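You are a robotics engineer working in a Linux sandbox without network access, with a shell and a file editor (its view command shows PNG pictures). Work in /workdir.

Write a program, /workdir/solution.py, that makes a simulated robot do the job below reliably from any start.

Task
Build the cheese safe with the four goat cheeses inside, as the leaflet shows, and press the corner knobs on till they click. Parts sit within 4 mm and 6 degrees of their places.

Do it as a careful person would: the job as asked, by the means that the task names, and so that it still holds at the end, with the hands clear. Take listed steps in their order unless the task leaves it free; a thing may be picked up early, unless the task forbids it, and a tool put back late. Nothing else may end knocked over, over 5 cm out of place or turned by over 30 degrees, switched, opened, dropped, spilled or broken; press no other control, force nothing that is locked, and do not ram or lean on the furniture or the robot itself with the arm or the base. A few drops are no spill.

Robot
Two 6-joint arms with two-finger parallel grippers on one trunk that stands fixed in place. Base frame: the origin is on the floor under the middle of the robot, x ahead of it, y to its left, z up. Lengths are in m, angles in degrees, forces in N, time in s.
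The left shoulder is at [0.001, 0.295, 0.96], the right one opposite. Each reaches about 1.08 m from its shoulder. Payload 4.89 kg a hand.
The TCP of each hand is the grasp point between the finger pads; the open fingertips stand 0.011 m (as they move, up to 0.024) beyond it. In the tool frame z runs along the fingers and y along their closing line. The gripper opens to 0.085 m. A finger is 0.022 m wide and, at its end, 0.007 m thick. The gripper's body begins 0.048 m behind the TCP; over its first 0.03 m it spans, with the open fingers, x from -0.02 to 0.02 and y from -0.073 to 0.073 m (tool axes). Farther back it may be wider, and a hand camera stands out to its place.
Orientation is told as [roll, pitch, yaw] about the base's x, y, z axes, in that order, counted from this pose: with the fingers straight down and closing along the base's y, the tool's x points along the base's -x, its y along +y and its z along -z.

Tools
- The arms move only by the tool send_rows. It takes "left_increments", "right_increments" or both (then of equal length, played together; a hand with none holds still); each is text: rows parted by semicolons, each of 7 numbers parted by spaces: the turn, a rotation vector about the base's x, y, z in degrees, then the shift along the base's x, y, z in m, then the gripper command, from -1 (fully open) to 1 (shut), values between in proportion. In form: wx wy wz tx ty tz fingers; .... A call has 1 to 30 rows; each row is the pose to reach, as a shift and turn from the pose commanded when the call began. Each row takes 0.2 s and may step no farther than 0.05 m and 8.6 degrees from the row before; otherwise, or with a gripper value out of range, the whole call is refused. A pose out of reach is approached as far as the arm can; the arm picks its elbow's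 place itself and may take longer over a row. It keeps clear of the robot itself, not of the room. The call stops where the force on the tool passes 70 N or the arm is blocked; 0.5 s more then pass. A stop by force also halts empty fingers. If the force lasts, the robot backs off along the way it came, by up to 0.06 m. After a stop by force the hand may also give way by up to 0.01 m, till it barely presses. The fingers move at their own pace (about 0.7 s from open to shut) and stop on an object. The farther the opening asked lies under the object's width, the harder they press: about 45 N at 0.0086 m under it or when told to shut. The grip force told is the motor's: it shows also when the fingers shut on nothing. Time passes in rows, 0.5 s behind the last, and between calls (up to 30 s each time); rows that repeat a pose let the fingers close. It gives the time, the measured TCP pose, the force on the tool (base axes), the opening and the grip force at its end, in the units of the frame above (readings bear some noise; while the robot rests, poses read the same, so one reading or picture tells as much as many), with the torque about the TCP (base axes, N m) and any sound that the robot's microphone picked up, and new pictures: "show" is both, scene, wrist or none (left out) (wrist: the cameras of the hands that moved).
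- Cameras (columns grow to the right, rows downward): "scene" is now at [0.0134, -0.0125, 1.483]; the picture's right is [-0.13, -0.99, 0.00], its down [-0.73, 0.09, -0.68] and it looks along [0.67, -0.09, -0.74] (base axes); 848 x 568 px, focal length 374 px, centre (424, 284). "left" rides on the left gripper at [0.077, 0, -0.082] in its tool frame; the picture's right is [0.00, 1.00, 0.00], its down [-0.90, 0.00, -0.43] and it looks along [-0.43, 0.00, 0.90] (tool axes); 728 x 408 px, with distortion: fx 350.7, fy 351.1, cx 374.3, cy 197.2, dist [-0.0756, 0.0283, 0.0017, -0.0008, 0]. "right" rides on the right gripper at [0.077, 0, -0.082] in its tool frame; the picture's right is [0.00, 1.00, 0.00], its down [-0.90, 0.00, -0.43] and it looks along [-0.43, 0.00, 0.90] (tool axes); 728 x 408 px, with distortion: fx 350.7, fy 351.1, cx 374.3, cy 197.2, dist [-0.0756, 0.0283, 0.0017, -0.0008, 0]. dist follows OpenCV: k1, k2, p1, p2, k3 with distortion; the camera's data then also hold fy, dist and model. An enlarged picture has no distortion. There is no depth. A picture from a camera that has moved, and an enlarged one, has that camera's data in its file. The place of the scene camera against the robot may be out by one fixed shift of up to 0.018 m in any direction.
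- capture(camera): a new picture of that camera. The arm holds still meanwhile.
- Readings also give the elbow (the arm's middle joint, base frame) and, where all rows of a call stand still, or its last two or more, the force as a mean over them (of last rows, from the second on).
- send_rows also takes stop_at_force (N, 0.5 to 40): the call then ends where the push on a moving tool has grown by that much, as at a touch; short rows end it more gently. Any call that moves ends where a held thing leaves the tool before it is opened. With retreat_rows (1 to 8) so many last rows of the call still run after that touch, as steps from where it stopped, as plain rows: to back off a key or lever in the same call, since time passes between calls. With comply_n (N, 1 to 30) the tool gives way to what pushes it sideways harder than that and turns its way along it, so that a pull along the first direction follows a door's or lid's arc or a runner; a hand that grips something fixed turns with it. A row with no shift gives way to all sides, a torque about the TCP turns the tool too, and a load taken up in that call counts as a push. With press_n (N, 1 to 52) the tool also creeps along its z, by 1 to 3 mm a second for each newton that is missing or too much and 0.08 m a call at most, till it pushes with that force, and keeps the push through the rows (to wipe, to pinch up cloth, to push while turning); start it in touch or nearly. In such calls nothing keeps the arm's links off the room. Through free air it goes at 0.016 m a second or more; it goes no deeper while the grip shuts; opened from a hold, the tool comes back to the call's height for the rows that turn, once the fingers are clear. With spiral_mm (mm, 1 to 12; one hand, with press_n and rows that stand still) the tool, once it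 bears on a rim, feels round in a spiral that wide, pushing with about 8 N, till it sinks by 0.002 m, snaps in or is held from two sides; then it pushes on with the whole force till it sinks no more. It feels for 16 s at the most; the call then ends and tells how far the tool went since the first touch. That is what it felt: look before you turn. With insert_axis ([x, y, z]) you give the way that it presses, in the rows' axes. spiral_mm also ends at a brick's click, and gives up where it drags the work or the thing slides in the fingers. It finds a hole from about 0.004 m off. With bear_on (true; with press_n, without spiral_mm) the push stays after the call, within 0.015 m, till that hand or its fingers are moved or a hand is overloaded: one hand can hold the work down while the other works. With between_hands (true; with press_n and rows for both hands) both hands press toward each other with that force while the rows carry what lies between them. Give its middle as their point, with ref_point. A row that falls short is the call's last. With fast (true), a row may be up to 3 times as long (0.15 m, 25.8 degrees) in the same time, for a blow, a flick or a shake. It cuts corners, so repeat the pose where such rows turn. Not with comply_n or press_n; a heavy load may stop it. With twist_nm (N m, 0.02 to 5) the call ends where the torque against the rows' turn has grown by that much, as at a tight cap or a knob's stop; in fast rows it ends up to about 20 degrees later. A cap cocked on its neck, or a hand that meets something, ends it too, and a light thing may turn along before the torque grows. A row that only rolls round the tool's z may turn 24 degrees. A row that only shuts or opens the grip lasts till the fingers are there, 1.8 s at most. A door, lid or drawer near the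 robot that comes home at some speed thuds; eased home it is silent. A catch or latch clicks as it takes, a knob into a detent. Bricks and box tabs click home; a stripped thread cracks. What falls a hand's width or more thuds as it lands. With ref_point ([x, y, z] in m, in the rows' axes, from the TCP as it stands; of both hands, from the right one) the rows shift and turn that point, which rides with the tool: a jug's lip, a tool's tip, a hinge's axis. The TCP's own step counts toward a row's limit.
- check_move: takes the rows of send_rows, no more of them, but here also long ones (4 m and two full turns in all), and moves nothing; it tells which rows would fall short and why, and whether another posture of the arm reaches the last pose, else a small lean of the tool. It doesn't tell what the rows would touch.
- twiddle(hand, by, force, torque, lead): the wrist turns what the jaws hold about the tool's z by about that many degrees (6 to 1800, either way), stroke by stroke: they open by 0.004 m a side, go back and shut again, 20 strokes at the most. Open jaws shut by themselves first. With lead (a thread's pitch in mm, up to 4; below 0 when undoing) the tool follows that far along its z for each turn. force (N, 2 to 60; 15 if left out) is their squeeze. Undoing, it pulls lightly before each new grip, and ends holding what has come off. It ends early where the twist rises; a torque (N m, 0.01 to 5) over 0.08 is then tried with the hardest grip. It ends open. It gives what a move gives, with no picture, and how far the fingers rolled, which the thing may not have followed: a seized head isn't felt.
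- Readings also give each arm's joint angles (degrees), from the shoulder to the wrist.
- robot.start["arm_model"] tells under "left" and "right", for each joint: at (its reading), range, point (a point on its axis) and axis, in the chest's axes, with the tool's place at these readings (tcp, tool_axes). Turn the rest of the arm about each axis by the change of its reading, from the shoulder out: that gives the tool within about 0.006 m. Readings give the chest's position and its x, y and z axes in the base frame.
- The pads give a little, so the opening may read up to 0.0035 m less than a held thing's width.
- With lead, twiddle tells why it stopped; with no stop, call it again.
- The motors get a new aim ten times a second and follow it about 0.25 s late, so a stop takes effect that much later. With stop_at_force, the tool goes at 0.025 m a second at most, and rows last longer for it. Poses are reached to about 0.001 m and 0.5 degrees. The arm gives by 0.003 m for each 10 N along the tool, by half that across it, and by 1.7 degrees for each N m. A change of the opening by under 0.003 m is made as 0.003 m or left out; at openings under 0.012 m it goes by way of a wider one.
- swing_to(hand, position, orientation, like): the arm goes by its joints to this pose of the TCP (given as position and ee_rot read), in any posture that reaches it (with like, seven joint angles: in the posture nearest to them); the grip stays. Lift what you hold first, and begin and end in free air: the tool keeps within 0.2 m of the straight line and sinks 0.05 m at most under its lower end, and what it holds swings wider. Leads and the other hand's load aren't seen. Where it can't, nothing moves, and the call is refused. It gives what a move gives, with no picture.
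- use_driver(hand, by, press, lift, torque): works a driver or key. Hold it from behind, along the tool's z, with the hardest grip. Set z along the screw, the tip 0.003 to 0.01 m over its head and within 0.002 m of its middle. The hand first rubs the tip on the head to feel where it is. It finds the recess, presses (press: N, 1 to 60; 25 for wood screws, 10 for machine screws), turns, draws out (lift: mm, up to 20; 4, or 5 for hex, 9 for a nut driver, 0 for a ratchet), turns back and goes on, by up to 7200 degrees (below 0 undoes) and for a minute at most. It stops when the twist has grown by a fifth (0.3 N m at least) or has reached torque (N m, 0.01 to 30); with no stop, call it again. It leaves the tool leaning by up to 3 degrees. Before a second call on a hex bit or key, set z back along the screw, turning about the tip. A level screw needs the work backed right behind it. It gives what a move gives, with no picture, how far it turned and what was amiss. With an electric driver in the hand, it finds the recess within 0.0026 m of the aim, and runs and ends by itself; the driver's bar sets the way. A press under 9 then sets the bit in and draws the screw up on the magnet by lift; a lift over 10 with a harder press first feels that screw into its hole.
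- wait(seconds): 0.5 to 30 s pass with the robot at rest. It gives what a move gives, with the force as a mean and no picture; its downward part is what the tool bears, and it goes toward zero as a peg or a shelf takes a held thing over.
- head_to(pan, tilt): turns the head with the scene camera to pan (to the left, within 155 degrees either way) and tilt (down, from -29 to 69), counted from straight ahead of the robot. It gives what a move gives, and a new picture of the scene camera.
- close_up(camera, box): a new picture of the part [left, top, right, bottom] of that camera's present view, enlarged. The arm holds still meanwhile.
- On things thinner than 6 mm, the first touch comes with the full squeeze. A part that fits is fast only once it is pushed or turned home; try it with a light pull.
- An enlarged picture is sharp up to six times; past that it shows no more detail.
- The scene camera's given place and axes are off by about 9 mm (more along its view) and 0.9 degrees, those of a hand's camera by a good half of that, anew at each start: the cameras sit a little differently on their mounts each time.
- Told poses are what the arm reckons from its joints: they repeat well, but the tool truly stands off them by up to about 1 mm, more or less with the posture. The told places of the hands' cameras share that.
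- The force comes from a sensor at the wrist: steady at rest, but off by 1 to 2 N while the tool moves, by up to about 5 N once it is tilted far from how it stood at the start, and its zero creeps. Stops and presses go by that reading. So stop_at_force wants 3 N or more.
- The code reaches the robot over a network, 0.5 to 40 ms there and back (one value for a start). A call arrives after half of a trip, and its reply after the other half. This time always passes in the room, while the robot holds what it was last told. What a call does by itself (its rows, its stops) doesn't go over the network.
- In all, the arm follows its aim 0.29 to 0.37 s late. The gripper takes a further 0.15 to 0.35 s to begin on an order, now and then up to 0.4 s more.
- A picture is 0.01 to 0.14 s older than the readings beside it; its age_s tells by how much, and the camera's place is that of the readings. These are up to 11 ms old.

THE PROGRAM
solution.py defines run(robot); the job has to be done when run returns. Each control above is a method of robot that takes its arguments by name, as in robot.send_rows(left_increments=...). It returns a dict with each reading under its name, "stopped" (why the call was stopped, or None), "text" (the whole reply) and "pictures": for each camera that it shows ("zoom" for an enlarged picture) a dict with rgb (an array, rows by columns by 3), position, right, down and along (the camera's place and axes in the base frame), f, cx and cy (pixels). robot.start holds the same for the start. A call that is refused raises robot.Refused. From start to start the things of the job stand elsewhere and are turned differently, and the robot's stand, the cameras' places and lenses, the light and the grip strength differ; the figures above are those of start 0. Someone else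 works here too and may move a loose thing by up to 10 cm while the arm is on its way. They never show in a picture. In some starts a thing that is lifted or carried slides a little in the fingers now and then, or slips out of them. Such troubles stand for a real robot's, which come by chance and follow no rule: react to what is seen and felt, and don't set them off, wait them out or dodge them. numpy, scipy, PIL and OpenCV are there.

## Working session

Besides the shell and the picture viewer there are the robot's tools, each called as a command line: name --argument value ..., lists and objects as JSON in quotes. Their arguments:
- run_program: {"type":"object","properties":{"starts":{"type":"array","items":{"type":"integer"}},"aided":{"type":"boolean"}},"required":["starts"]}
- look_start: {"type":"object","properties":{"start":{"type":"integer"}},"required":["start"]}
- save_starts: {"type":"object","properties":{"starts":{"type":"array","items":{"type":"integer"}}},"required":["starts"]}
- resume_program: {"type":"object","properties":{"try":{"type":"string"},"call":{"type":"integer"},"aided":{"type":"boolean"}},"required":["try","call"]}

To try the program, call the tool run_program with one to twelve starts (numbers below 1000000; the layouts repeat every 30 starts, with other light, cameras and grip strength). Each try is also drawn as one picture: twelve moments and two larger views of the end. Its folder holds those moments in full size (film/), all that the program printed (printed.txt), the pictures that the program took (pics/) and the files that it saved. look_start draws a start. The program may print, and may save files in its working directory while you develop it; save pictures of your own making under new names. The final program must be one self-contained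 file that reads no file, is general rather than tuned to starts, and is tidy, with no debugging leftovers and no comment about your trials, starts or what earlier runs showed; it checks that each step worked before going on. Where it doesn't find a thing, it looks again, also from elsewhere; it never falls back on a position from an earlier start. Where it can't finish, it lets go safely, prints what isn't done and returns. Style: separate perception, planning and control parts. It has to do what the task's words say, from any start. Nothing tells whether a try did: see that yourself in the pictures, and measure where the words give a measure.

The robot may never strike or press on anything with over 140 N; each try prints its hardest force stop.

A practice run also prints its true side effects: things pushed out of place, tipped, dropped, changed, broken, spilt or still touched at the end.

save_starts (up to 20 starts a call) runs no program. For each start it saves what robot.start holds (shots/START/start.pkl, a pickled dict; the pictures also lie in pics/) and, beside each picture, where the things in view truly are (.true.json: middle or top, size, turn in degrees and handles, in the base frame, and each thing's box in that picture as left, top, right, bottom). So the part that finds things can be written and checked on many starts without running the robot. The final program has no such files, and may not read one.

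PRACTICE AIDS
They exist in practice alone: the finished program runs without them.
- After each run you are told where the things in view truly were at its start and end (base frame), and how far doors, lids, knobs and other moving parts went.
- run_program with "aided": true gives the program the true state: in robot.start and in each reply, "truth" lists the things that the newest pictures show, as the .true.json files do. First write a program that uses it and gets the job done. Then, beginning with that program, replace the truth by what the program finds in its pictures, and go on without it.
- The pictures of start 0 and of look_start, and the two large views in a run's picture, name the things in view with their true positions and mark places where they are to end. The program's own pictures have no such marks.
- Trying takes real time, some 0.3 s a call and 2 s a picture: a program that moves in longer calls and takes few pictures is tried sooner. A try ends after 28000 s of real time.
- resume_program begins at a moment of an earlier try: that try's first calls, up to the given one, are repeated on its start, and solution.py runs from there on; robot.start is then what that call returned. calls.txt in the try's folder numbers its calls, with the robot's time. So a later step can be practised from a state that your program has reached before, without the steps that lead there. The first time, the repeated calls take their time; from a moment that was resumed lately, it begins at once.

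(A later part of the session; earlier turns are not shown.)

run_program --starts '[360,361,362,363]' --aided true

```text
start 360: the program ran to its end; ended at 2273 s after 1081 calls; force stops 0; side effects: cheese cage panel0 on the floor; cheese cage panel2 on the floor; picture: runs/024_start360/film.png
truly, at the start (base frame, m): cheese safe floor middle [0.829, -0.267, 0.757], turned -45.0 degrees; drying rack middle [0.691, 0.019, 0.776], turned -45.0 degrees; goat cheese middle [0.86, -0.448, 0.753], turned -45.0 degrees; goat cheese middle [0.917, -0.504, 0.753], turned -45.0 degrees; goat cheese middle [0.974, -0.561, 0.753], turned -45.0 degrees; goat cheese middle [1.03, -0.618, 0.753], turned -45.0 degrees; grooved post middle [0.906, -0.395, 0.82], turned -45.0 degrees; grooved post middle [0.945, -0.434, 0.82], turned -45.0 degrees; grooved post middle [0.949, -0.352, 0.82], turned -45.0 degrees; grooved post middle [0.988, -0.391, 0.82], turned -45.0 degrees; gauze panel middle [0.489, -0.016, 0.801], turned 45.0 degrees; gauze panel middle [0.529, -0.055, 0.801], turned 45.0 degrees; gauze panel middle [0.568, -0.095, 0.801], turned 45.0 degrees; front panel middle [0.612, -0.138, 0.801], turned 45.0 degrees; safe roof middle [1.104, -0.473, 0.762], turned -45.0 degrees; corner knob middle [0.614, -0.206, 0.753], turned -45.0 degrees
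truly, at the end (base frame, m): cheese safe floor middle [0.742, -0.301, 0.757], turned -90.0 degrees; drying rack middle [0.742, -0.22, 0.806], turned -88.0 degrees; goat cheese middle [0.645, -0.18, 0.753], turned -51.0 degrees; goat cheese middle [0.68, -0.043, 0.753], turned -11.0 degrees; goat cheese middle [0.796, -0.099, 0.753], turned 28.0 degrees; goat cheese middle [0.647, -0.131, 0.753], turned -50.0 degrees; grooved post middle [0.667, -0.225, 0.832], turned -90.0 degrees; grooved post middle [0.819, -0.226, 0.832], turned 180.0 degrees; grooved post middle [0.817, -0.376, 0.832], turned 90.0 degrees; grooved post middle [0.666, -0.375, 0.831], turned 90.0 degrees; gauze panel middle [0.13, -0.611, 0.003], turned -121.0 degrees; gauze panel middle [0.818, -0.301, 0.831], turned -91.0 degrees; gauze panel middle [-0.122, -0.634, 0.059], turned 46.0 degrees; front panel middle [0.662, -0.3, 0.831], turned -90.0 degrees; safe roof middle [0.747, -0.299, 0.92], turned -1.0 degrees; corner knob middle [0.603, -0.195, 0.753], turned -45.0 degrees
 again: the post has slipped out of the fingers.
DROPPED ('post', 1) at 0.23 [0.0127 0.0529 0.0979]
Trying again: the post has slipped out of the fingers.
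Trying again: the arm was stopped in row 1 (right hand): the held thing left the tool; the commanded pose is now the measured one.
DROPPED ('gauz', 1) at 0.14 [-0.2215 -0.0126  0.1817]
Trying again: the gauze panel has slipped out of the fingers.
 MISSED gauze panel [ 0.6008 -0.0978  0.8664]
 MISSED gauze panel [ 0.6007 -0.0973  0.8665]
 MISSED gauze panel [ 0.6151 -0.0838  0.8664]
 MISSED gauze panel [ 0.6155 -0.0844  0.8665]
 MISSED gauze panel [ 0.5855 -0.1109  0.8662]
 MISSED gauze panel [ 0.5858 -0.1115  0.8663]
 MISSED gauze panel [ 0.6301 -0.0709  0.8666]
Trying again: the safe isn't where it was.
Trying again: the safe isn't where it was.
Trying again: the gauze panel doesn't go in.
Trying again: the safe isn't where it was.
Trying again: the gauze panel doesn't go in.
NOT FOUND gauze panel [([0.13, -0.611, 0.003], 90), ([0.817, -0.301, 0.831], 0), ([-0.122, -0.634, 0.059], 180)]
Trying again: a gauze panel isn't to be found.
Trying again: a gauze panel isn't to be found.
Trying again: a gauze panel isn't to be found.
Trying again: a gauze panel isn't to be found.
Trying again: a gauze panel isn't to be found.
Trying again: a gauze panel isn't to be found.
FAILED gauze panel a gauze panel isn't to be found
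DROPPED ('fron', 0) at 0.09 [-0.1064 -0.1168  0.1159]
Trying again: the front panel has slipped out of the fingers.
 MISSED front panel [ 0.5956 -0.2284  0.792 ]
 MISSED front panel [ 0.6135 -0.24    0.8003]
NOT FOUND cheese [([0.645, -0.18, 0.753], 0), ([0.679, -0.07, 0.753], 0), ([0.726, -0.097, 0.753], 0), ([0.647, -0.131, 0.753], 0)]
Trying again: the cheese has slipped out of the fingers.
Trying again: a cheese can't be reached.
Trying again: a cheese can't be reached.
Trying again: a cheese can't be reached.
Trying again: a cheese can't be reached.
Trying again: a cheese can't be reached.
Trying again: a cheese can't be reached.
FAILED cheese a cheese can't be reached
Trying again: the safe isn't where it was.
Trying again: the safe isn't where it was.
Trying again: the safe isn't where it was.
Trying again: the safe isn't where it was.
Trying again: the safe isn't where it was.
Trying again: the safe isn't where it was.
FAILED knob the safe isn't where it was
Stopped because the safe isn't to be found.
Not in place: 4 x cheese, 2 x gauze panel, 4 x knob.
end: calls 1081 t 2273.3 cpu 463

start 361: the program ran to its end; ended at 943 s after 446 calls; force stops 0; side effects: none; picture: runs/024_start361/film.png
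truly, at the start (base frame, m): cheese safe floor middle [0.805, -0.263, 0.757], turned -44.0 degrees; drying rack middle [0.662, 0.021, 0.776], turned -44.0 degrees; goat cheese middle [0.841, -0.442, 0.753], turned -44.0 degrees; goat cheese middle [0.898, -0.498, 0.753], turned -44.0 degrees; goat cheese middle [0.956, -0.553, 0.753], turned -44.0 degrees; goat cheese middle [1.014, -0.609, 0.753], turned -44.0 degrees; grooved post middle [0.886, -0.388, 0.82], turned -44.0 degrees; grooved post middle [0.925, -0.427, 0.82], turned -44.0 degrees; grooved post middle [0.927, -0.345, 0.82], turned -44.0 degrees; grooved post middle [0.967, -0.383, 0.82], turned -44.0 degrees; gauze panel middle [0.461, -0.018, 0.801], turned 46.0 degrees; gauze panel middle [0.502, -0.056, 0.801], turned 46.0 degrees; gauze panel middle [0.542, -0.095, 0.801], turned 46.0 degrees; front panel middle [0.586, -0.138, 0.801], turned 46.0 degrees; safe roof middle [1.085, -0.462, 0.762], turned -44.0 degrees; corner knob middle [0.59, -0.205, 0.753], turned -44.0 degrees
truly, at the end (base frame, m): cheese safe floor middle [0.805, -0.263, 0.757], turned -44.0 degrees; drying rack middle [0.806, -0.263, 0.806], turned -44.0 degrees; goat cheese middle [0.805, -0.216, 0.794], turned -29.0 degrees; goat cheese middle [0.807, -0.309, 0.794], turned -45.0 degrees; goat cheese middle [0.852, -0.262, 0.794], turned -40.0 degrees; goat cheese middle [0.758, -0.264, 0.794], turned -42.0 degrees; grooved post middle [0.911, -0.261, 0.831], turned 136.0 degrees; grooved post middle [0.808, -0.369, 0.831], turned 46.0 degrees; grooved post middle [0.804, -0.157, 0.831], turned -134.0 degrees; grooved post middle [0.699, -0.265, 0.831], turned -44.0 degrees; gauze panel middle [0.858, -0.209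, 0.831], turned -44.0 degrees; gauze panel middle [0.752, -0.211, 0.831], turned 46.0 degrees; gauze panel middle [0.859, -0.314, 0.831], turned 46.0 degrees; front panel middle [0.75, -0.321, 0.831], turned -44.0 degrees; safe roof middle [0.806, -0.263, 0.91], turned -44.0 degrees; corner knob middle [0.804, -0.157, 0.912], turned -44.0 degrees
mount (-1.1 -1.0 -7.5 mm; 0.3 -0.2 0.8) q 0.87 floor [ 0.8056 -0.263   0.7419] err(0.4 -0.4 -0.1; yaw 90.1 tilt 0)
found {'rack': 1, 'chees': 4, 'post': 4, 'gauze': 3, 'front': 1, 'roof': 1, 'knob': 4}
drop plan {('post', 1): 0.2, ('post', 0): 0.17, ('gauz', 0): 0.18, ('fron', 0): 0.21, ('roof', 0): 0.18, ('knob', 1): 0.15}
 MISSED cheese [ 0.898  -0.4978  0.7671]
DROPPED ('post', 0) at 0.14 [ 0.0757 -0.0743  0.0418]
Trying again: the post has slipped out of the fingers.
Trying again: the post has slipped out of the fingers.
DROPPED ('post', 1) at 0.19 [0.0461 0.0584 0.1169]
Trying again: the post has slipped out of the fingers.
DROPPED ('gauz', 0) at 0.17 [-0.253   0.0641  0.1683]
Trying again: the gauze panel has slipped out of the fingers.
DROPPED ('fron', 0) at 0.20 [-0.1577  0.0045  0.1454]
Trying again: the front panel has slipped out of the fingers.
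DROPPED ('roof', 0) at 0.17 [0.2849 0.0038 0.1554]
Trying again: the roof has slipped out of the fingers.
DROPPED ('knob', 1) at 0.14 [-0.1333 -0.0203  0.1756]
Trying again: the knob has slipped out of the fingers.
The cheese safe is built.
end: calls 446 t 943.0 cpu 179

start 362: the program ran to its end; ended at 345 s after 181 calls; force stops 0; side effects: none; picture: runs/024_start362/film.png
truly, at the start (base frame, m): cheese safe floor middle [0.819, -0.288, 0.757], turned -45.0 degrees; drying rack middle [0.683, 0.0, 0.776], turned -45.0 degrees; goat cheese middle [0.85, -0.468, 0.753], turned -45.0 degrees; goat cheese middle [0.906, -0.525, 0.753], turned -45.0 degrees; goat cheese middle [0.962, -0.582, 0.753], turned -45.0 degrees; goat cheese middle [1.018, -0.639, 0.753], turned -45.0 degrees; grooved post middle [0.896, -0.415, 0.82], turned -45.0 degrees; grooved post middle [0.935, -0.455, 0.82], turned -45.0 degrees; grooved post middle [0.939, -0.373, 0.82], turned -45.0 degrees; grooved post middle [0.977, -0.412, 0.82], turned -45.0 degrees; gauze panel middle [0.482, -0.034, 0.801], turned 45.0 degrees; gauze panel middle [0.521, -0.073, 0.801], turned 45.0 degrees; gauze panel middle [0.56, -0.113, 0.801], turned 45.0 degrees; front panel middle [0.603, -0.157, 0.801], turned 45.0 degrees; safe roof middle [1.094, -0.495, 0.762], turned -45.0 degrees; corner knob middle [0.605, -0.225, 0.753], turned -45.0 degrees
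truly, at the end (base frame, m): cheese safe floor middle [0.819, -0.288, 0.757], turned -45.0 degrees; drying rack middle [0.82, -0.287, 0.806], turned -46.0 degrees; goat cheese middle [0.773, -0.287, 0.794], turned -49.0 degrees; goat cheese middle [0.818, -0.335, 0.794], turned -29.0 degrees; goat cheese middle [0.82, -0.241, 0.794], turned -15.0 degrees; goat cheese middle [0.865, -0.288, 0.794], turned -45.0 degrees; grooved post middle [0.892, -0.418, 0.821], turned -45.0 degrees; grooved post middle [0.94, -0.457, 0.821], turned -45.0 degrees; grooved post middle [0.912, -0.404, 0.802], turned 22.0 degrees; grooved post middle [0.713, -0.287, 0.831], turned -45.0 degrees; gauze panel middle [0.482, -0.034, 0.801], turned 45.0 degrees; gauze panel middle [0.521, -0.073, 0.801], turned 45.0 degrees; gauze panel middle [0.56, -0.113, 0.801], turned 45.0 degrees; front panel middle [0.603, -0.157, 0.801], turned 45.0 degrees; safe roof middle [1.094, -0.495, 0.762], turned -45.0 degrees; corner knob middle [0.605, -0.225, 0.753], turned -45.0 degrees
mount (1.0 6.7 0.1 mm; 0.2 -0.4 0.5) q 0.87 floor [ 0.8195 -0.2878  0.7423] err(0.5 -0.2 0.3; yaw 89.6 tilt 0)
found {'rack': 1, 'chees': 4, 'post': 4, 'gauze': 3, 'front': 1, 'roof': 1, 'knob': 4}
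drop plan {('rack', 0): 0.2, ('chee', 0): 0.16, ('post', 0): 0.21, ('post', 1): 0.14, ('gauz', 2): 0.17, ('fron', 0): 0.12, ('knob', 3): 0.22}
DROPPED ('rack', 0) at 0.19 [-0.0672  0.0397  0.0657]
Trying again: the rack has slipped out of the fingers.
DROPPED ('chee', 0) at 0.15 [ 0.0918 -0.0728  0.1597]
Trying again: the cheese has slipped out of the fingers.
DROPPED ('post', 0) at 0.17 [ 0.0755 -0.0746  0.0425]
Trying again: the post has slipped out of the fingers.
NOT FOUND post [([0.892, -0.419, 0.821], 4), ([0.937, -0.46, 0.821], 5), ([0.915, -0.407, 0.807], 38), ([0.977, -0.412, 0.82], 0)]
 MISSED post [ 0.924  -0.4412  0.849 ]
Trying again: a post isn't to be found.
Trying again: a post isn't to be found.
Trying again: a post isn't to be found.
Trying again: a post isn't to be found.
Trying again: a post isn't to be found.
Trying again: a post isn't to be found.
FAILED post a post isn't to be found
Stopped because a post isn't to be found.
Not in place: 3 x post, 3 x gauze panel, 1 x front panel, 1 x roof, 4 x knob.
end: calls 181 t 345.3 cpu 100

start 363: the program ran to its end; ended at 1040 s after 512 calls; force stops 0; side effects: none; picture: runs/024_start363/film.png
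truly, at the start (base frame, m): cheese safe floor middle [0.808, -0.26, 0.757], turned -44.0 degrees; drying rack middle [0.667, 0.025, 0.776], turned -44.0 degrees; goat cheese middle [0.842, -0.44, 0.753], turned -44.0 degrees; goat cheese middle [0.899, -0.496, 0.753], turned -44.0 degrees; goat cheese middle [0.957, -0.552, 0.753], turned -44.0 degrees; goat cheese middle [1.014, -0.607, 0.753], turned -44.0 degrees; grooved post middle [0.887, -0.386, 0.82], turned -44.0 degrees; grooved post middle [0.927, -0.425, 0.82], turned -44.0 degrees; grooved post middle [0.929, -0.343, 0.82], turned -44.0 degrees; grooved post middle [0.969, -0.382, 0.82], turned -44.0 degrees; gauze panel middle [0.466, -0.012, 0.801], turned 46.0 degrees; gauze panel middle [0.506, -0.051, 0.801], turned 46.0 degrees; gauze panel middle [0.546, -0.09, 0.801], turned 46.0 degrees; front panel middle [0.589, -0.133, 0.801], turned 46.0 degrees; safe roof middle [1.086, -0.462, 0.762], turned -44.0 degrees; corner knob middle [0.593, -0.201, 0.753], turned -44.0 degrees
truly, at the end (base frame, m): cheese safe floor middle [0.808, -0.26, 0.757], turned -44.0 degrees; drying rack middle [0.808, -0.26, 0.806], turned -44.0 degrees; goat cheese middle [0.808, -0.307, 0.794], turned -28.0 degrees; goat cheese middle [0.807, -0.213, 0.794], turned -28.0 degrees; goat cheese middle [0.761, -0.26, 0.794], turned -51.0 degrees; goat cheese middle [0.854, -0.259, 0.794], turned -28.0 degrees; grooved post middle [0.807, -0.154, 0.831], turned -134.0 degrees; grooved post middle [0.809, -0.366, 0.831], turned 46.0 degrees; grooved post middle [0.702, -0.261, 0.831], turned -45.0 degrees; gauze panel middle [0.862, -0.312, 0.831], turned 46.0 degrees; gauze panel middle [0.755, -0.208, 0.831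], turned 46.0 degrees; gauze panel middle [0.861, -0.207, 0.831], turned 136.0 degrees; front panel middle [0.753, -0.317, 0.831], turned -44.0 degrees; safe roof middle [0.809, -0.26, 0.91], turned -44.0 degrees; corner knob middle [0.807, -0.154, 0.912], turned -28.0 degrees; corner knob middle [0.809, -0.366, 0.912], turned -44.0 degrees
mount (-0.7 2.1 7.2 mm; -0.1 -0.4 -0.0) q 0.87 floor [ 0.8079 -0.2596  0.7427] err(0.3 0.3 0.7; yaw 89.7 tilt 0)
found {'rack': 1, 'chees': 4, 'post': 4, 'gauze': 3, 'front': 1, 'roof': 1, 'knob': 4}
drop plan {('chee', 2): 0.14, ('post', 1): 0.13, ('post', 2): 0.21, ('gauz', 2): 0.13, ('fron', 0): 0.22, ('roof', 0): 0.15, ('knob', 3): 0.15}
DROPPED ('chee', 2) at 0.13 [ 0.1555 -0.0853  0.1096]
Trying again: the cheese has slipped out of the fingers.
DROPPED ('post', 1) at 0.11 [0.0957 0.0167 0.0842]
Trying again: the post has slipped out of the fingers.
DROPPED ('post', 2) at 0.20 [-0.0344  0.0076  0.1376]
Trying again: the post has slipped out of the fingers.
DROPPED ('gauz', 2) at 0.11 [-0.3396  0.0244  0.0951]
Trying again: the gauze panel has slipped out of the fingers.
DROPPED ('fron', 0) at 0.22 [-0.1579  0.0045  0.146 ]
Trying again: the front panel has slipped out of the fingers.
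DROPPED ('roof', 0) at 0.14 [0.2857 0.0041 0.156 ]
Trying again: the roof has slipped out of the fingers.
Trying again: the safe isn't where it was.
DROPPED ('knob', 3) at 0.14 [-0.2088  0.0249  0.133 ]
Trying again: the knob has slipped out of the fingers.
The cheese safe is built.
end: calls 512 t 1039.6 cpu 227
```

```bash
cd /workdir; cat dev/show.sh; dev/show.sh 024_start360 0 2000 170 | grep -v "^.*\(option\|job\|knock\|facings\|found\)" | sed -n 1,10p; grep -n "DROPPED\|Trying" runs/024_start360/printed.txt | head -20; ls runs/024_start360 | head -20
```

```text
#!/bin/bash
# show.sh run from to : compact log
sed -E 's/stopped in row ([0-9]+) \(right hand\): the force on the tool changed.{0,40}/FS\1/; s/stopped in row ([0-9]+) \(right hand\): /STOP\1 /; s/; the commanded pose is now the//; s/np.float64//g; s/send_rows //; s/\{.stop_at_force.: ([0-9]+)\}/f\1/; s/ M \[[^]]*\]//' /workdir/runs/$1/log.txt | grep -v -E "facings|capture$" | awk -v a=$2 -v b=$3 '{if (match($0,/^   #[0-9]+/)) n=substr($0,5,RLENGTH-4)+0; if (n>=a && n<=b) print}' | cut -c1-${4:-190}
   #1 3.2 L12  [0.3492, 0.5498, 1.1995] [-0.4, -0.1, 0.3] F [0.3, -0.3, 0.4] w 0.0852 0.1  
  board [0.03, 0.42] -0.148 0.184 ((-0.45), (0.45400000000000007))
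   #3 7.2 n8  [0.769, -0.2935, 1.0544] [0.0, -10.1, -15.2] F [1.1, -0.2, 0.4] w 0.0852 0.0  
   #5 10.6 n8  [0.9601, -0.5796, 1.0543] [-0.1, -20.1, -0.3] F [1.7, 0.1, 0.7] w 0.0852 0.1  
   #7 11.7 n2  [0.9427, -0.4946, 1.0544] [0.0, -10.4, -0.4] F [1.4, 0.1, 0.0] w 0.0852 0.0  
   #9 14.6 n6  [0.898, -0.4105, 1.0548] [0.0, -0.2, 44.8] F [0.8, -0.2, 0.1] w 0.0852 0.2  
   #11 17.4 n10  [0.7559, -0.226, 1.0542] [0.0, 0.4, 119.7] F [1.2, 0.0, -0.9] w 0.0852 0.1  
   #13 19.8 n8  [0.6037, -0.1119, 1.0541] [-0.2, 0.1, 59.7] F [0.4, -0.1, -0.2] w 0.0852 0.1  
   #15 22.1 n8  [0.5337, -0.0844, 1.0544] [-0.1, -9.8, 0.0] F [1.6, -0.5, 0.5] w 0.0852 0.0  
  pads [0.0009 0.0008 0.002 ] 0.8326
4:DROPPED ('chee', 3) at 0.16 [ 0.1746 -0.0879  0.0532]
5:Trying again: the cheese has slipped out of the fingers.
6:DROPPED ('post', 0) at 0.16 [-0.      0.0422  0.127 ]
7:Trying again: the post has slipped out of the fingers.
8:Trying again: the post has slipped out of the fingers.
9:DROPPED ('post', 1) at 0.23 [0.0127 0.0529 0.0979]
10:Trying again: the post has slipped out of the fingers.
11:Trying again: the arm was stopped in row 1 (right hand): the held thing left the tool; the commanded pose is now the measured one.
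12:DROPPED ('gauz', 1) at 0.14 [-0.2215 -0.0126  0.1817]
13:Trying again: the gauze panel has slipped out of the fingers.
21:Trying again: the safe isn't where it was.
22:Trying again: the safe isn't where it was.
23:Trying again: the gauze panel doesn't go in.
24:Trying again: the safe isn't where it was.
25:Trying again: the gauze panel doesn't go in.
27:Trying again: a gauze panel isn't to be found.
28:Trying again: a gauze panel isn't to be found.
29:Trying again: a gauze panel isn't to be found.
30:Trying again: a gauze panel isn't to be found.
31:Trying again: a gauze panel isn't to be found.
calls.txt
film
film.png
log.txt
pics
printed.txt
rec.pkl
solution.py
```

View /workdir/runs/024_start360/film.png

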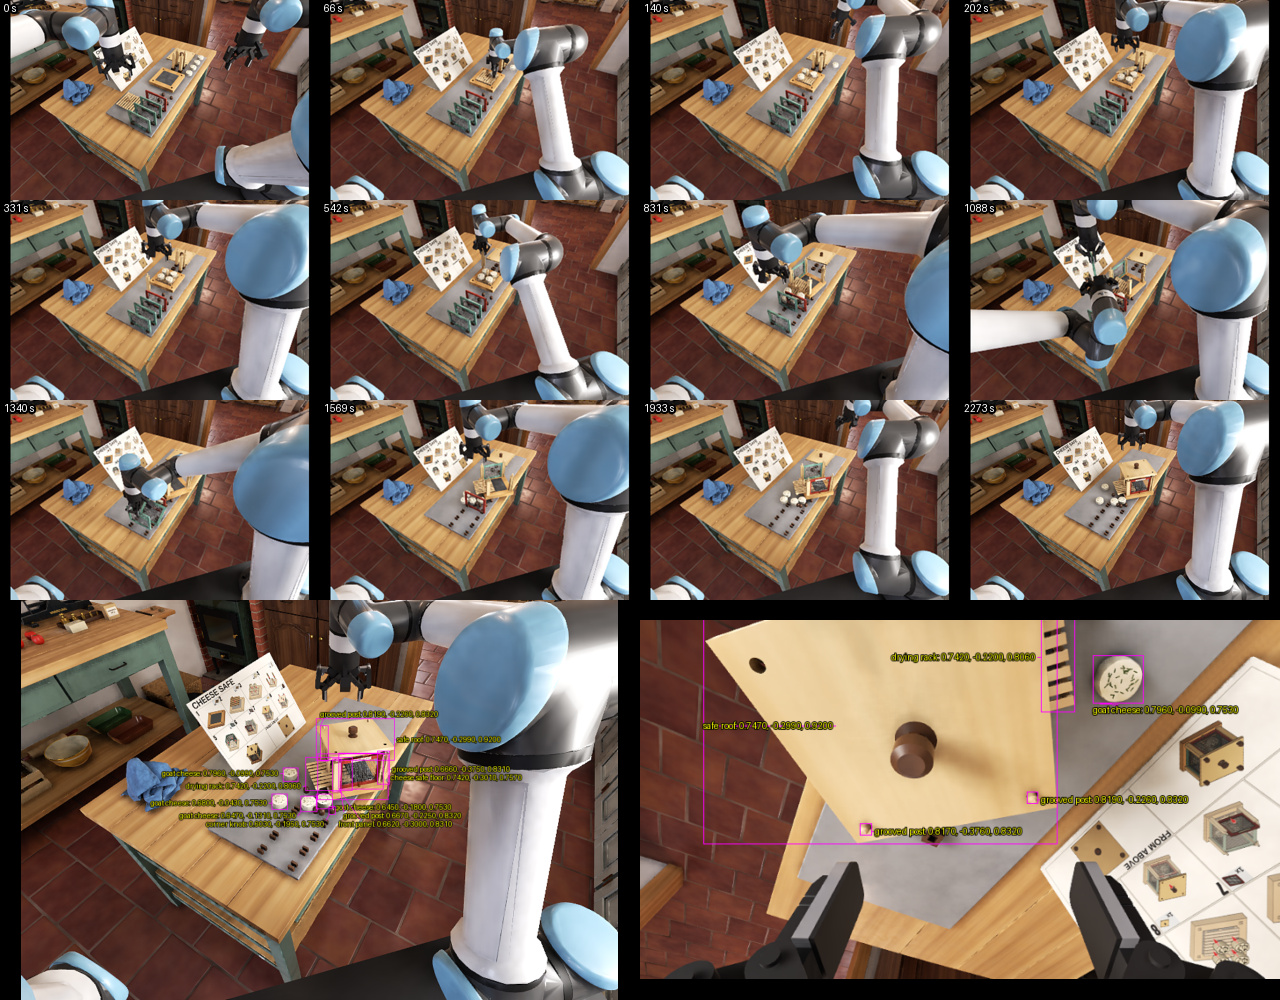

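```bash
cd /workdir && grep -n "DROPPED\|mishap\|MISSED\|checkpoint" runs/024_start360/log.txt | cut -c1-150 | head -70
```

```text
189:DROPPED ('chee', 3) at 0.16 [ 0.1746 -0.0879  0.0532]
263:DROPPED ('post', 0) at 0.16 [-0.      0.0422  0.127 ]
449:DROPPED ('post', 1) at 0.23 [0.0127 0.0529 0.0979]
824:DROPPED ('gauz', 1) at 0.14 [-0.2215 -0.0126  0.1817]
857: MISSED gauze panel [ 0.6008 -0.0978  0.8664]
884: MISSED gauze panel [ 0.6007 -0.0973  0.8665]
919: MISSED gauze panel [ 0.6151 -0.0838  0.8664]
945: MISSED gauze panel [ 0.6155 -0.0844  0.8665]
972: MISSED gauze panel [ 0.5855 -0.1109  0.8662]
998: MISSED gauze panel [ 0.5858 -0.1115  0.8663]
1025: MISSED gauze panel [ 0.6301 -0.0709  0.8666]
1613:DROPPED ('fron', 0) at 0.09 [-0.1064 -0.1168  0.1159]
1643: MISSED front panel [ 0.5956 -0.2284  0.792 ]
1668: MISSED front panel [ 0.6135 -0.24    0.8003]
```

```bash
cd /workdir && f(){ sed -n "$1p" runs/024_start360/log.txt | sed -E 's/stopped in row ([0-9]+) \(right hand\): the force on the tool changed.{0,40}/FS\1/; s/stopped in row ([0-9]+) \(right hand\): /STOP\1 /; s/; the commanded pose is now the//; s/np.float64//g; s/send_rows //; s/\{.stop_at_force.: ([0-9]+)\}/f\1/; s/ M \[[^]]*\]//' | grep -v -E "facings|capture$|knock|option|  job" | cut -c1-200; }; f 824,890; echo ...; f 1025,1110
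```

```text
DROPPED ('gauz', 1) at 0.14 [-0.2215 -0.0126  0.1817]
 MISHAP the gauze panel has slipped out of the fingers
   #369 785.9 n5  [0.7573, -0.2431, 1.0421] [0.1, 0.3, 15.1] F [0.9, 1.2, 0.5] w 0.0848 0.1  
 placed gauze panel 0 q 0.14/852 (-0.7 1.0 -0.2 mm; -0.0 -0.0 0.2) err(-74.4 -74.4 0.0; yaw 90.1 tilt 0)
 placed gauze panel 1 q 0.71/963 (0.3 0.1 1.0 mm; -0.1 0.1 0.1) err(0.6 -0.6 0.0; yaw -179.9 tilt 0)
 placed gauze panel 2 q 0.26/837 (2.1 -1.2 -0.0 mm; 0.1 0.1 -0.4) err(74.4 -75.6 0.0; yaw -89.9 tilt 0)
== call 370 t 786 cpu 170 built 10
   #371 789.3 n13  [0.6804, -0.165, 1.0419] [-0.2, -9.9, 114.9] F [1.2, 0.8, -0.1] w 0.0848 0.0  
   #373 791.9 n9  [0.5711, -0.1456, 1.042] [0.1, -9.9, 44.9] F [1.7, 0.9, 1.1] w 0.0848 0.1  
   #375 794.5 n9  [0.5514, -0.036, 1.0424] [0.1, -10.1, -25.1] F [1.2, 0.3, 0.5] w 0.0848 0.1  
  guesses gauze panel [0.5955 0.1207 0.1152]
 suspect gauze panel q 0.89/2727 uvh [-0.2302 -0.0327  0.0597] tilt 0 yaw -84 err [0.4 0.3 0.7] true tilt 0
 suspect gauze panel q 0.36/2433 uvh [-0.1777 -0.0096  0.0013] tilt 105 yaw -82 err [ 50.  -28.5 -57.6] true tilt 0
 suspect gauze panel q 0.53/2106 uvh [-0.2144 -0.0416  0.0503] tilt 90 yaw 7 err [  2.5 -17.7  -8.7] true tilt 0
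   #377 801.1 n2  [0.5747, -0.0545, 1.0097] [0.0, -10.0, -35.2] F [1.3, 0.7, 1.0] w 0.0848 0.1  
   #379 804.5 n13  [0.5947, -0.129, 1.009] [0.0, -10.1, 65.1] F [0.4, 1.6, 0.1] w 0.0848 0.1  
 fallen gauze panel rough 0.80 q 0.80 [1257. 1165.] moved (-0.0 -0.4 -0.4 mm; -0.0 -0.0 0.1) uvh [-0.2305 -0.0327  0.0592] tilt 0 yaw -83 err [0.2 0.6 0.3] true tilt 0
  catches gauze panel 1998 26.2642
  meeting 4.5873 0.02 0.0 75.0 [-0.0753  0.      0.0617]
 catch gauze panel cost 26 lean 0 slant (0.0 0.0 0.0 mm; 0.0 0.0 0.0) grip [0.02   0.     0.1235] tilt 0
   #381 812.8 n25  [0.6006, -0.0971, 0.919] [-0.3, 0.4, -137.4] F [0.8, 0.9, 1.2] w 0.0224 0.1  
 fallen gauze panel rough 0.83 q 0.96 [801.] moved (0.2 0.0 0.2 mm; 0.0 0.4 179.9) uvh [-0.2302 -0.0328  0.0594] tilt 0 yaw 96 err [0.3 0.2 0.5] true tilt 0
   #383 817.2 n3 f4 [0.6008, -0.098, 0.8778] [-0.2, 0.3, -137.4] F [0.2, 0.7, 2.3] w 0.0224 0.0 FS3
 MISSED gauze panel [ 0.6008 -0.0978  0.8664]
   #384 818.5 n3  [0.6008, -0.0986, 0.9187] [-0.7, 0.1, -137.4] F [0.7, 1.1, -0.1] w 0.0224 0.1  
   #385 825.3 n30  [0.6688, -0.1544, 1.0378] [1.4, -9.7, 106.6] F [0.4, 0.9, 0.4] w 0.0852 0.1  
   #386 826.2 n1  [0.6712, -0.1561, 1.0425] [0.1, -9.9, 115.0] F [0.5, 1.1, -0.3] w 0.0852 0.1  
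   #388 828.8 n9  [0.5616, -0.1373, 1.0423] [0.0, -10.0, 44.9] F [0.9, 1.0, 0.8] w 0.0852 0.1  
   #390 831.4 n9  [0.5425, -0.0273, 1.0421] [0.0, -10.1, -25.0] F [1.3, 0.4, 0.6] w 0.0852 0.0  
  guesses gauze panel [0.5838 0.1025 0.0979]
 suspect gauze panel q 0.89/2727 uvh [-0.2304 -0.0328  0.0597] tilt 0 yaw -84 err [0.2 0.4 0.7] true tilt 0
 suspect gauze panel q 0.32/2011 uvh [-0.1679 -0.0365 -0.0074] tilt 95 yaw 8 err [ 34.  -52.3 -66.4] true tilt 0
 suspect gauze panel q 0.18/1692 uvh [-0.2979 -0.0241  0.011 ] tilt 88 yaw 116 err [-32.6  60.1 -48. ] true tilt 0
   #392 837.8 n2  [0.5747, -0.0548, 1.0091] [-0.1, -9.9, -34.9] F [1.1, 0.9, 0.8] w 0.0852 0.1  
   #394 841.2 n13  [0.5944, -0.1288, 1.0086] [-0.1, -10.1, 65.3] F [0.6, 0.9, 0.5] w 0.0852 0.1  
 fallen gauze panel rough 0.79 q 0.79 [1254. 1175.] moved (-0.1 0.6 -0.2 mm; 0.2 0.1 0.1) uvh [-0.2301 -0.0328  0.0594] tilt 0 yaw -83 err [0.4 0.2 0.5] true tilt 0
  catches gauze panel 1974 26.6164
  meeting 4.5873 0.02 0.0 75.0 [0.0753 0.     0.0617]
 catch gauze panel cost 27 lean 0 slant (0.0 0.0 0.0 mm; 0.0 0.0 0.0) grip [ 0.02   -0.      0.1235] tilt 0
   #396 845.1 n3  [0.6007, -0.0969, 0.9192] [-0.1, -0.2, 42.5] F [0.7, 0.1, 0.5] w 0.022 0.0  
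 fallen gauze panel rough 0.82 q 0.93 [729.] moved (-0.1 -0.2 0.1 mm; -0.1 0.1 180.0) uvh [-0.2302 -0.0327  0.0595] tilt 0 yaw 96 err [0.4 0.3 0.5] true tilt 0
   #398 849.6 n3 f4 [0.6008, -0.0974, 0.8773] [-0.2, -0.2, 42.5] F [0.2, 0.0, 2.7] w 0.022 0.0 FS3
 MISSED gauze panel [ 0.6007 -0.0973  0.8665]
   #399 850.9 n3  [0.6002, -0.0977, 0.919] [-0.1, -0.2, 42.5] F [0.8, 0.4, 0.4] w 0.022 0.1  
   #400 853.4 n9  [0.6714, -0.1568, 1.0427] [0.2, -10.0, 115.1] F [0.6, 0.7, 0.0] w 0.0852 0.0  
   #402 856.0 n9  [0.562, -0.1371, 1.042] [0.2, -9.8, 44.9] F [1.4, 0.5, 0.9] w 0.0852 0.0  
   #404 858.7 n9  [0.5422, -0.0276, 1.0424] [-0.2, -10.0, -24.9] F [1.5, 0.1, 1.4] w 0.0852 0.1  
...
 MISSED gauze panel [ 0.6301 -0.0709  0.8666]
   #473 1019.2 n3  [0.6299, -0.0714, 0.9191] [-0.5, 0.2, -137.3] F [1.4, 0.4, 0.0] w 0.0216 0.1  
   #474 1025.9 n30  [0.6708, -0.1543, 1.0378] [1.5, -9.7, 106.6] F [0.8, 1.0, 0.1] w 0.0848 0.1  
   #475 1026.8 n1  [0.6711, -0.1564, 1.042] [0.0, -9.9, 114.8] F [0.9, 0.8, 0.2] w 0.0852 0.0  
   #477 1029.3 n9  [0.5622, -0.1376, 1.0424] [-0.1, -10.3, 45.0] F [1.9, 0.5, 0.9] w 0.0848 0.1  
   #479 1032.0 n9  [0.5421, -0.0275, 1.0426] [0.1, -10.1, -25.1] F [2.4, 0.3, 0.8] w 0.0848 0.0  
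  guesses gauze panel [0.6004 0.1107 0.0986]
 suspect gauze panel q 0.91/2724 uvh [-0.2306 -0.0324  0.0597] tilt 0 yaw -84 err [0.4 0.7 0.8] true tilt 0
 suspect gauze panel q 0.36/1749 uvh [-0.172  -0.0266 -0.0027] tilt 179 yaw 8 err [ 39.6 -43.2 -61.6] true tilt 0
 suspect gauze panel q 0.16/2304 uvh [-0.3077 -0.03   -0.002 ] tilt 89 yaw -173 err [-43.1  64.5 -60.9] true tilt 0
   #481 1037.0 n2  [0.5747, -0.055, 1.0093] [0.0, -9.9, -35.0] F [1.8, 0.2, 1.0] w 0.0848 0.1  
   #483 1040.4 n13  [0.5937, -0.1285, 1.0091] [-0.1, -10.1, 65.2] F [0.9, 1.0, 0.9] w 0.0848 0.1  
 fallen gauze panel rough 0.84 q 0.84 [1255. 1166.] moved (0.6 0.6 -0.3 mm; -0.3 -0.3 180.0) uvh [-0.2302 -0.0328  0.0595] tilt 0 yaw 96 err [0.3 0.2 0.5] true tilt 0
  catches gauze panel 1975 31.9479
  meeting 4.5873 0.02 0.0 75.0 [0.0753 0.     0.1017]
 catch gauze panel cost 32 lean 0 slant (0.0 0.0 0.0 mm; 0.0 0.0 0.0) grip [-0.02   -0.      0.1235] tilt 0
   #485 1045.0 n4  [0.6303, -0.0702, 0.919] [0.2, -0.1, 42.7] F [1.1, 0.5, 0.0] w 0.0216 0.1  
 fallen gauze panel rough 0.87 q 0.95 [808.] moved (-0.2 -0.0 -0.0 mm; -0.2 0.1 -180.0) uvh [-0.2302 -0.0327  0.0595] tilt 0 yaw 96 err [0.3 0.3 0.5] true tilt 0
   #487 1049.7 n3 f4 [0.6305, -0.0704, 0.8661] [0.2, -0.1, 42.7] F [1.3, 0.7, 0.3] w 0.0216 0.1  
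   #488 1051.0 n1  [0.6305, -0.0704, 0.8661] [0.2, -0.1, 42.7] F [1.4, 0.5, 0.6] w 0.0068 26.8  
  meeting 4.5802 0.02 0.0 74.9764 [0.0753 0.     0.1017]
   #489 1053.9 n10  [0.6493, -0.0393, 1.0972] [0.0, 0.3, 0.0] F [1.3, 0.7, -0.1] w 0.0068 26.5  
 held gauze panel q 0.92/916 vs grip (-0.2 -0.2 0.1 mm; 0.0 -0.1 0.1) err(0.1 -0.9 0.8; yaw -179.9 tilt 0)
   #491 1057.7 L14  [0.4713, -0.0394, 1.0996] [0.1, -74.5, 0.0] F [0.0, -0.2, 0.7] w 0.0424 0.1  
   #492 1061.8 L2 f4 [0.5535, -0.0391, 1.0769] [0.1, -74.4, 0.0] F [-0.5, -0.6, 1.3] w 0.0424 0.1  
   #493 1064.0 L1  [0.5535, -0.0392, 1.0769] [-0.1, -74.4, 0.2] F [-0.2, -1.2, 1.0] w 0.0068 26.8  
   #494 1066.1 n4  [0.6489, -0.039, 1.1493] [0.1, 0.3, 0.0] F [1.4, 0.5, -0.4] w 0.022 0.0  
   #495 1068.9 n10  [0.7558, -0.2632, 1.0418] [-0.1, -10.0, -14.8] F [1.8, 0.6, 0.7] w 0.0852 0.1  
   #497 1070.0 L1  [0.5536, -0.039, 1.0758] [-0.4, -74.8, 0.5] F [-0.6, -0.3, 1.3] w 0.0068 27.0  
   #498 1072.5 n9  [0.5877, -0.01, 1.2395] [-0.1, -10.0, -35.0] F [1.9, 0.3, -0.1] w 0.0852 0.0  
   #500 1075.9 n13  [0.6082, -0.084, 1.2398] [-0.2, -10.2, 65.0] F [0.9, 1.4, 0.5] w 0.0852 0.0  
 fallen gauze panel rough 0.89 q 0.89 [1068. 1125.] moved (-0.9 -1.4 -1.4 mm; -0.5 -0.6 -180.0) uvh [-0.259   0.0056  0.2888] tilt 0 yaw 54 err [0.4 1.1 0.9] true tilt 0
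   #502 1079.6 n9  [0.6293, -0.0384, 1.1492] [0.2, -0.3, 0.0] F [1.2, 0.3, 0.0] w 0.026 0.1  
 fallen gauze panel rough 0.87 q 0.91 [735.] moved (0.3 0.1 0.3 mm; 0.0 -0.1 -179.9) uvh [-0.259   0.0053  0.2891] tilt 0 yaw 54 err [0.1 1.  1.2] true tilt 0
   #504 1084.4 n3 f4 [0.6293, -0.0383, 1.0962] [0.2, -0.2, 0.1] F [1.5, 0.6, 0.7] w 0.026 0.0  
   #505 1085.9 n1  [0.6293, -0.0384, 1.0962] [0.2, -0.2, 0.1] F [2.0, 0.1, 1.0] w 0.0068 26.7  
   #506 1088.2 L5  [0.472, -0.0389, 1.0977] [-0.4, -74.9, 0.5] F [0.6, -0.3, 1.1] w 0.0424 0.1  
   #507 1091.7 L14  [0.3496, 0.5495, 1.2001] [-0.2, -0.4, 0.0] F [-0.2, 0.8, -0.2] w 0.0424 0.1  
   #508 1095.2 n14  [0.8217, -0.3106, 1.0457] [0.0, -0.2, 36.2] F [1.8, 0.7, 0.4] w 0.0068 26.8  
 held gauze panel q 0.93/701 vs grip (-0.2 -0.2 -0.3 mm; -0.0 -0.1 0.1) err(-0.9 -0.1 0.4; yaw -179.7 tilt 0)
 safe q 0.83/1735 err(0.0 0.5 0.5; yaw 0.0 tilt 0) part vs seat (-0.8 -0.8 149.4 mm; 0.0 -0.0 0.3)
   #510 1098.1 n5 f8 [0.8223, -0.3107, 1.0096] [-0.1, -0.5, 36.2] F [2.4, 2.0, 0.0] w 0.0068 26.2 FS3
  gap gauze panel (0, 0) 0.1133
   #511 1099.0 n1  [0.8214, -0.3115, 1.0157] [-0.1, -0.5, 36.2] F [2.8, 1.6, -0.3] w 0.0068 26.2  
   #512 1100.6 n5  [0.8213, -0.3122, 1.0458] [0.3, 0.0, 35.7] F [1.1, 0.3, 0.0] w 0.0068 26.2  
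 held gauze panel q 0.82/829 vs grip (11.7 0.2 1.5 mm; 0.1 -6.5 0.0) err(-0.6 0.4 0.7; yaw 179.9 tilt 7)
 safe q 0.85/1582 err(0.3 0.4 0.6; yaw 0.0 tilt 0) part vs seat (12.6 -0.4 150.9 mm; -0.2 -6.7 -0.2)
   #514 1103.4 n6  [0.8199, -0.313, 1.0453] [0.1, -6.3, 35.7] F [1.1, 0.2, 1.2] w 0.0068 26.9  
 held gauze panel q 0.92/819 vs grip (0.5 -0.0 0.3 mm; 0.0 -0.5 0.0) err(-0.3 -0.0 0.3; yaw 179.9 tilt 1)
 safe q 0.83/1409 err(0.3 0.2 0.8; yaw -0.0 tilt 0) part vs seat (1.2 -0.1 150.0 mm; -0.0 -0.8 -0.1)
   #516 1106.3 n5 f8 [0.8208, -0.3134, 1.0077] [0.0, -7.5, 35.7] F [2.4, 1.8, 0.2] w 0.0068 26.6 FS3
  gap gauze panel (0, 0) 0.1124
   #517 1109.3 n4 f18 [0.8232, -0.311, 0.9727] [-0.3, -7.9, 35.8] F [4.0, 2.5, 1.2] w 0.0068 26.1 FS3
  pressed gauze panel 0.0774
   #518 1111.8 n9  [0.8187, -0.314, 1.045] [0.1, -7.1, 35.8] F [0.8, 0.7, 0.0] w 0.0068 26.4  
 held gauze panel q 0.23/760 vs grip (-8.4 -0.6 0.3 mm; -0.1 0.0 -0.5) err(-28.0 -0.9 -9.7; yaw 179.4 tilt 27)
 safe q 0.82/1506 err(-0.3 0.2 0.7; yaw -0.5 tilt 0) part vs seat (-17.4 -11.2 149.8 mm; -0.0 -0.0 7.4)
   #520 1114.2 n4  [0.8077, -0.3325, 1.0452] [0.1, -7.0, 28.3] F [1.2, 0.6, 0.3] w 0.0068 26.1  
 held gauze panel q 0.24/756 vs grip (-8.6 -0.4 0.4 mm; -0.1 0.1 -0.6) err(-28.0 -1.2 -10.4; yaw 179.9 tilt 27)
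 safe q 0.70/1476 err(-0.2 0.1 0.6; yaw -0.5 tilt 0) part vs seat (1.1 0.0 150.0 mm; -0.0 -0.1 -0.0)
   #522 1118.5 n5 f8 [0.8092, -0.3325, 0.9908] [0.0, -7.0, 28.3] F [2.4, 1.1, 1.1] w 0.0068 26.3 FS3
  gap gauze panel (0, 0) 0.0956
   #523 1123.4 n4 f18 [0.8091, -0.3323, 0.9041] [-0.2, -4.1, 28.4] F [4.9, 2.7, 2.5] w 0.0068 26.7 FS4
  pressed gauze panel 0.0089
```

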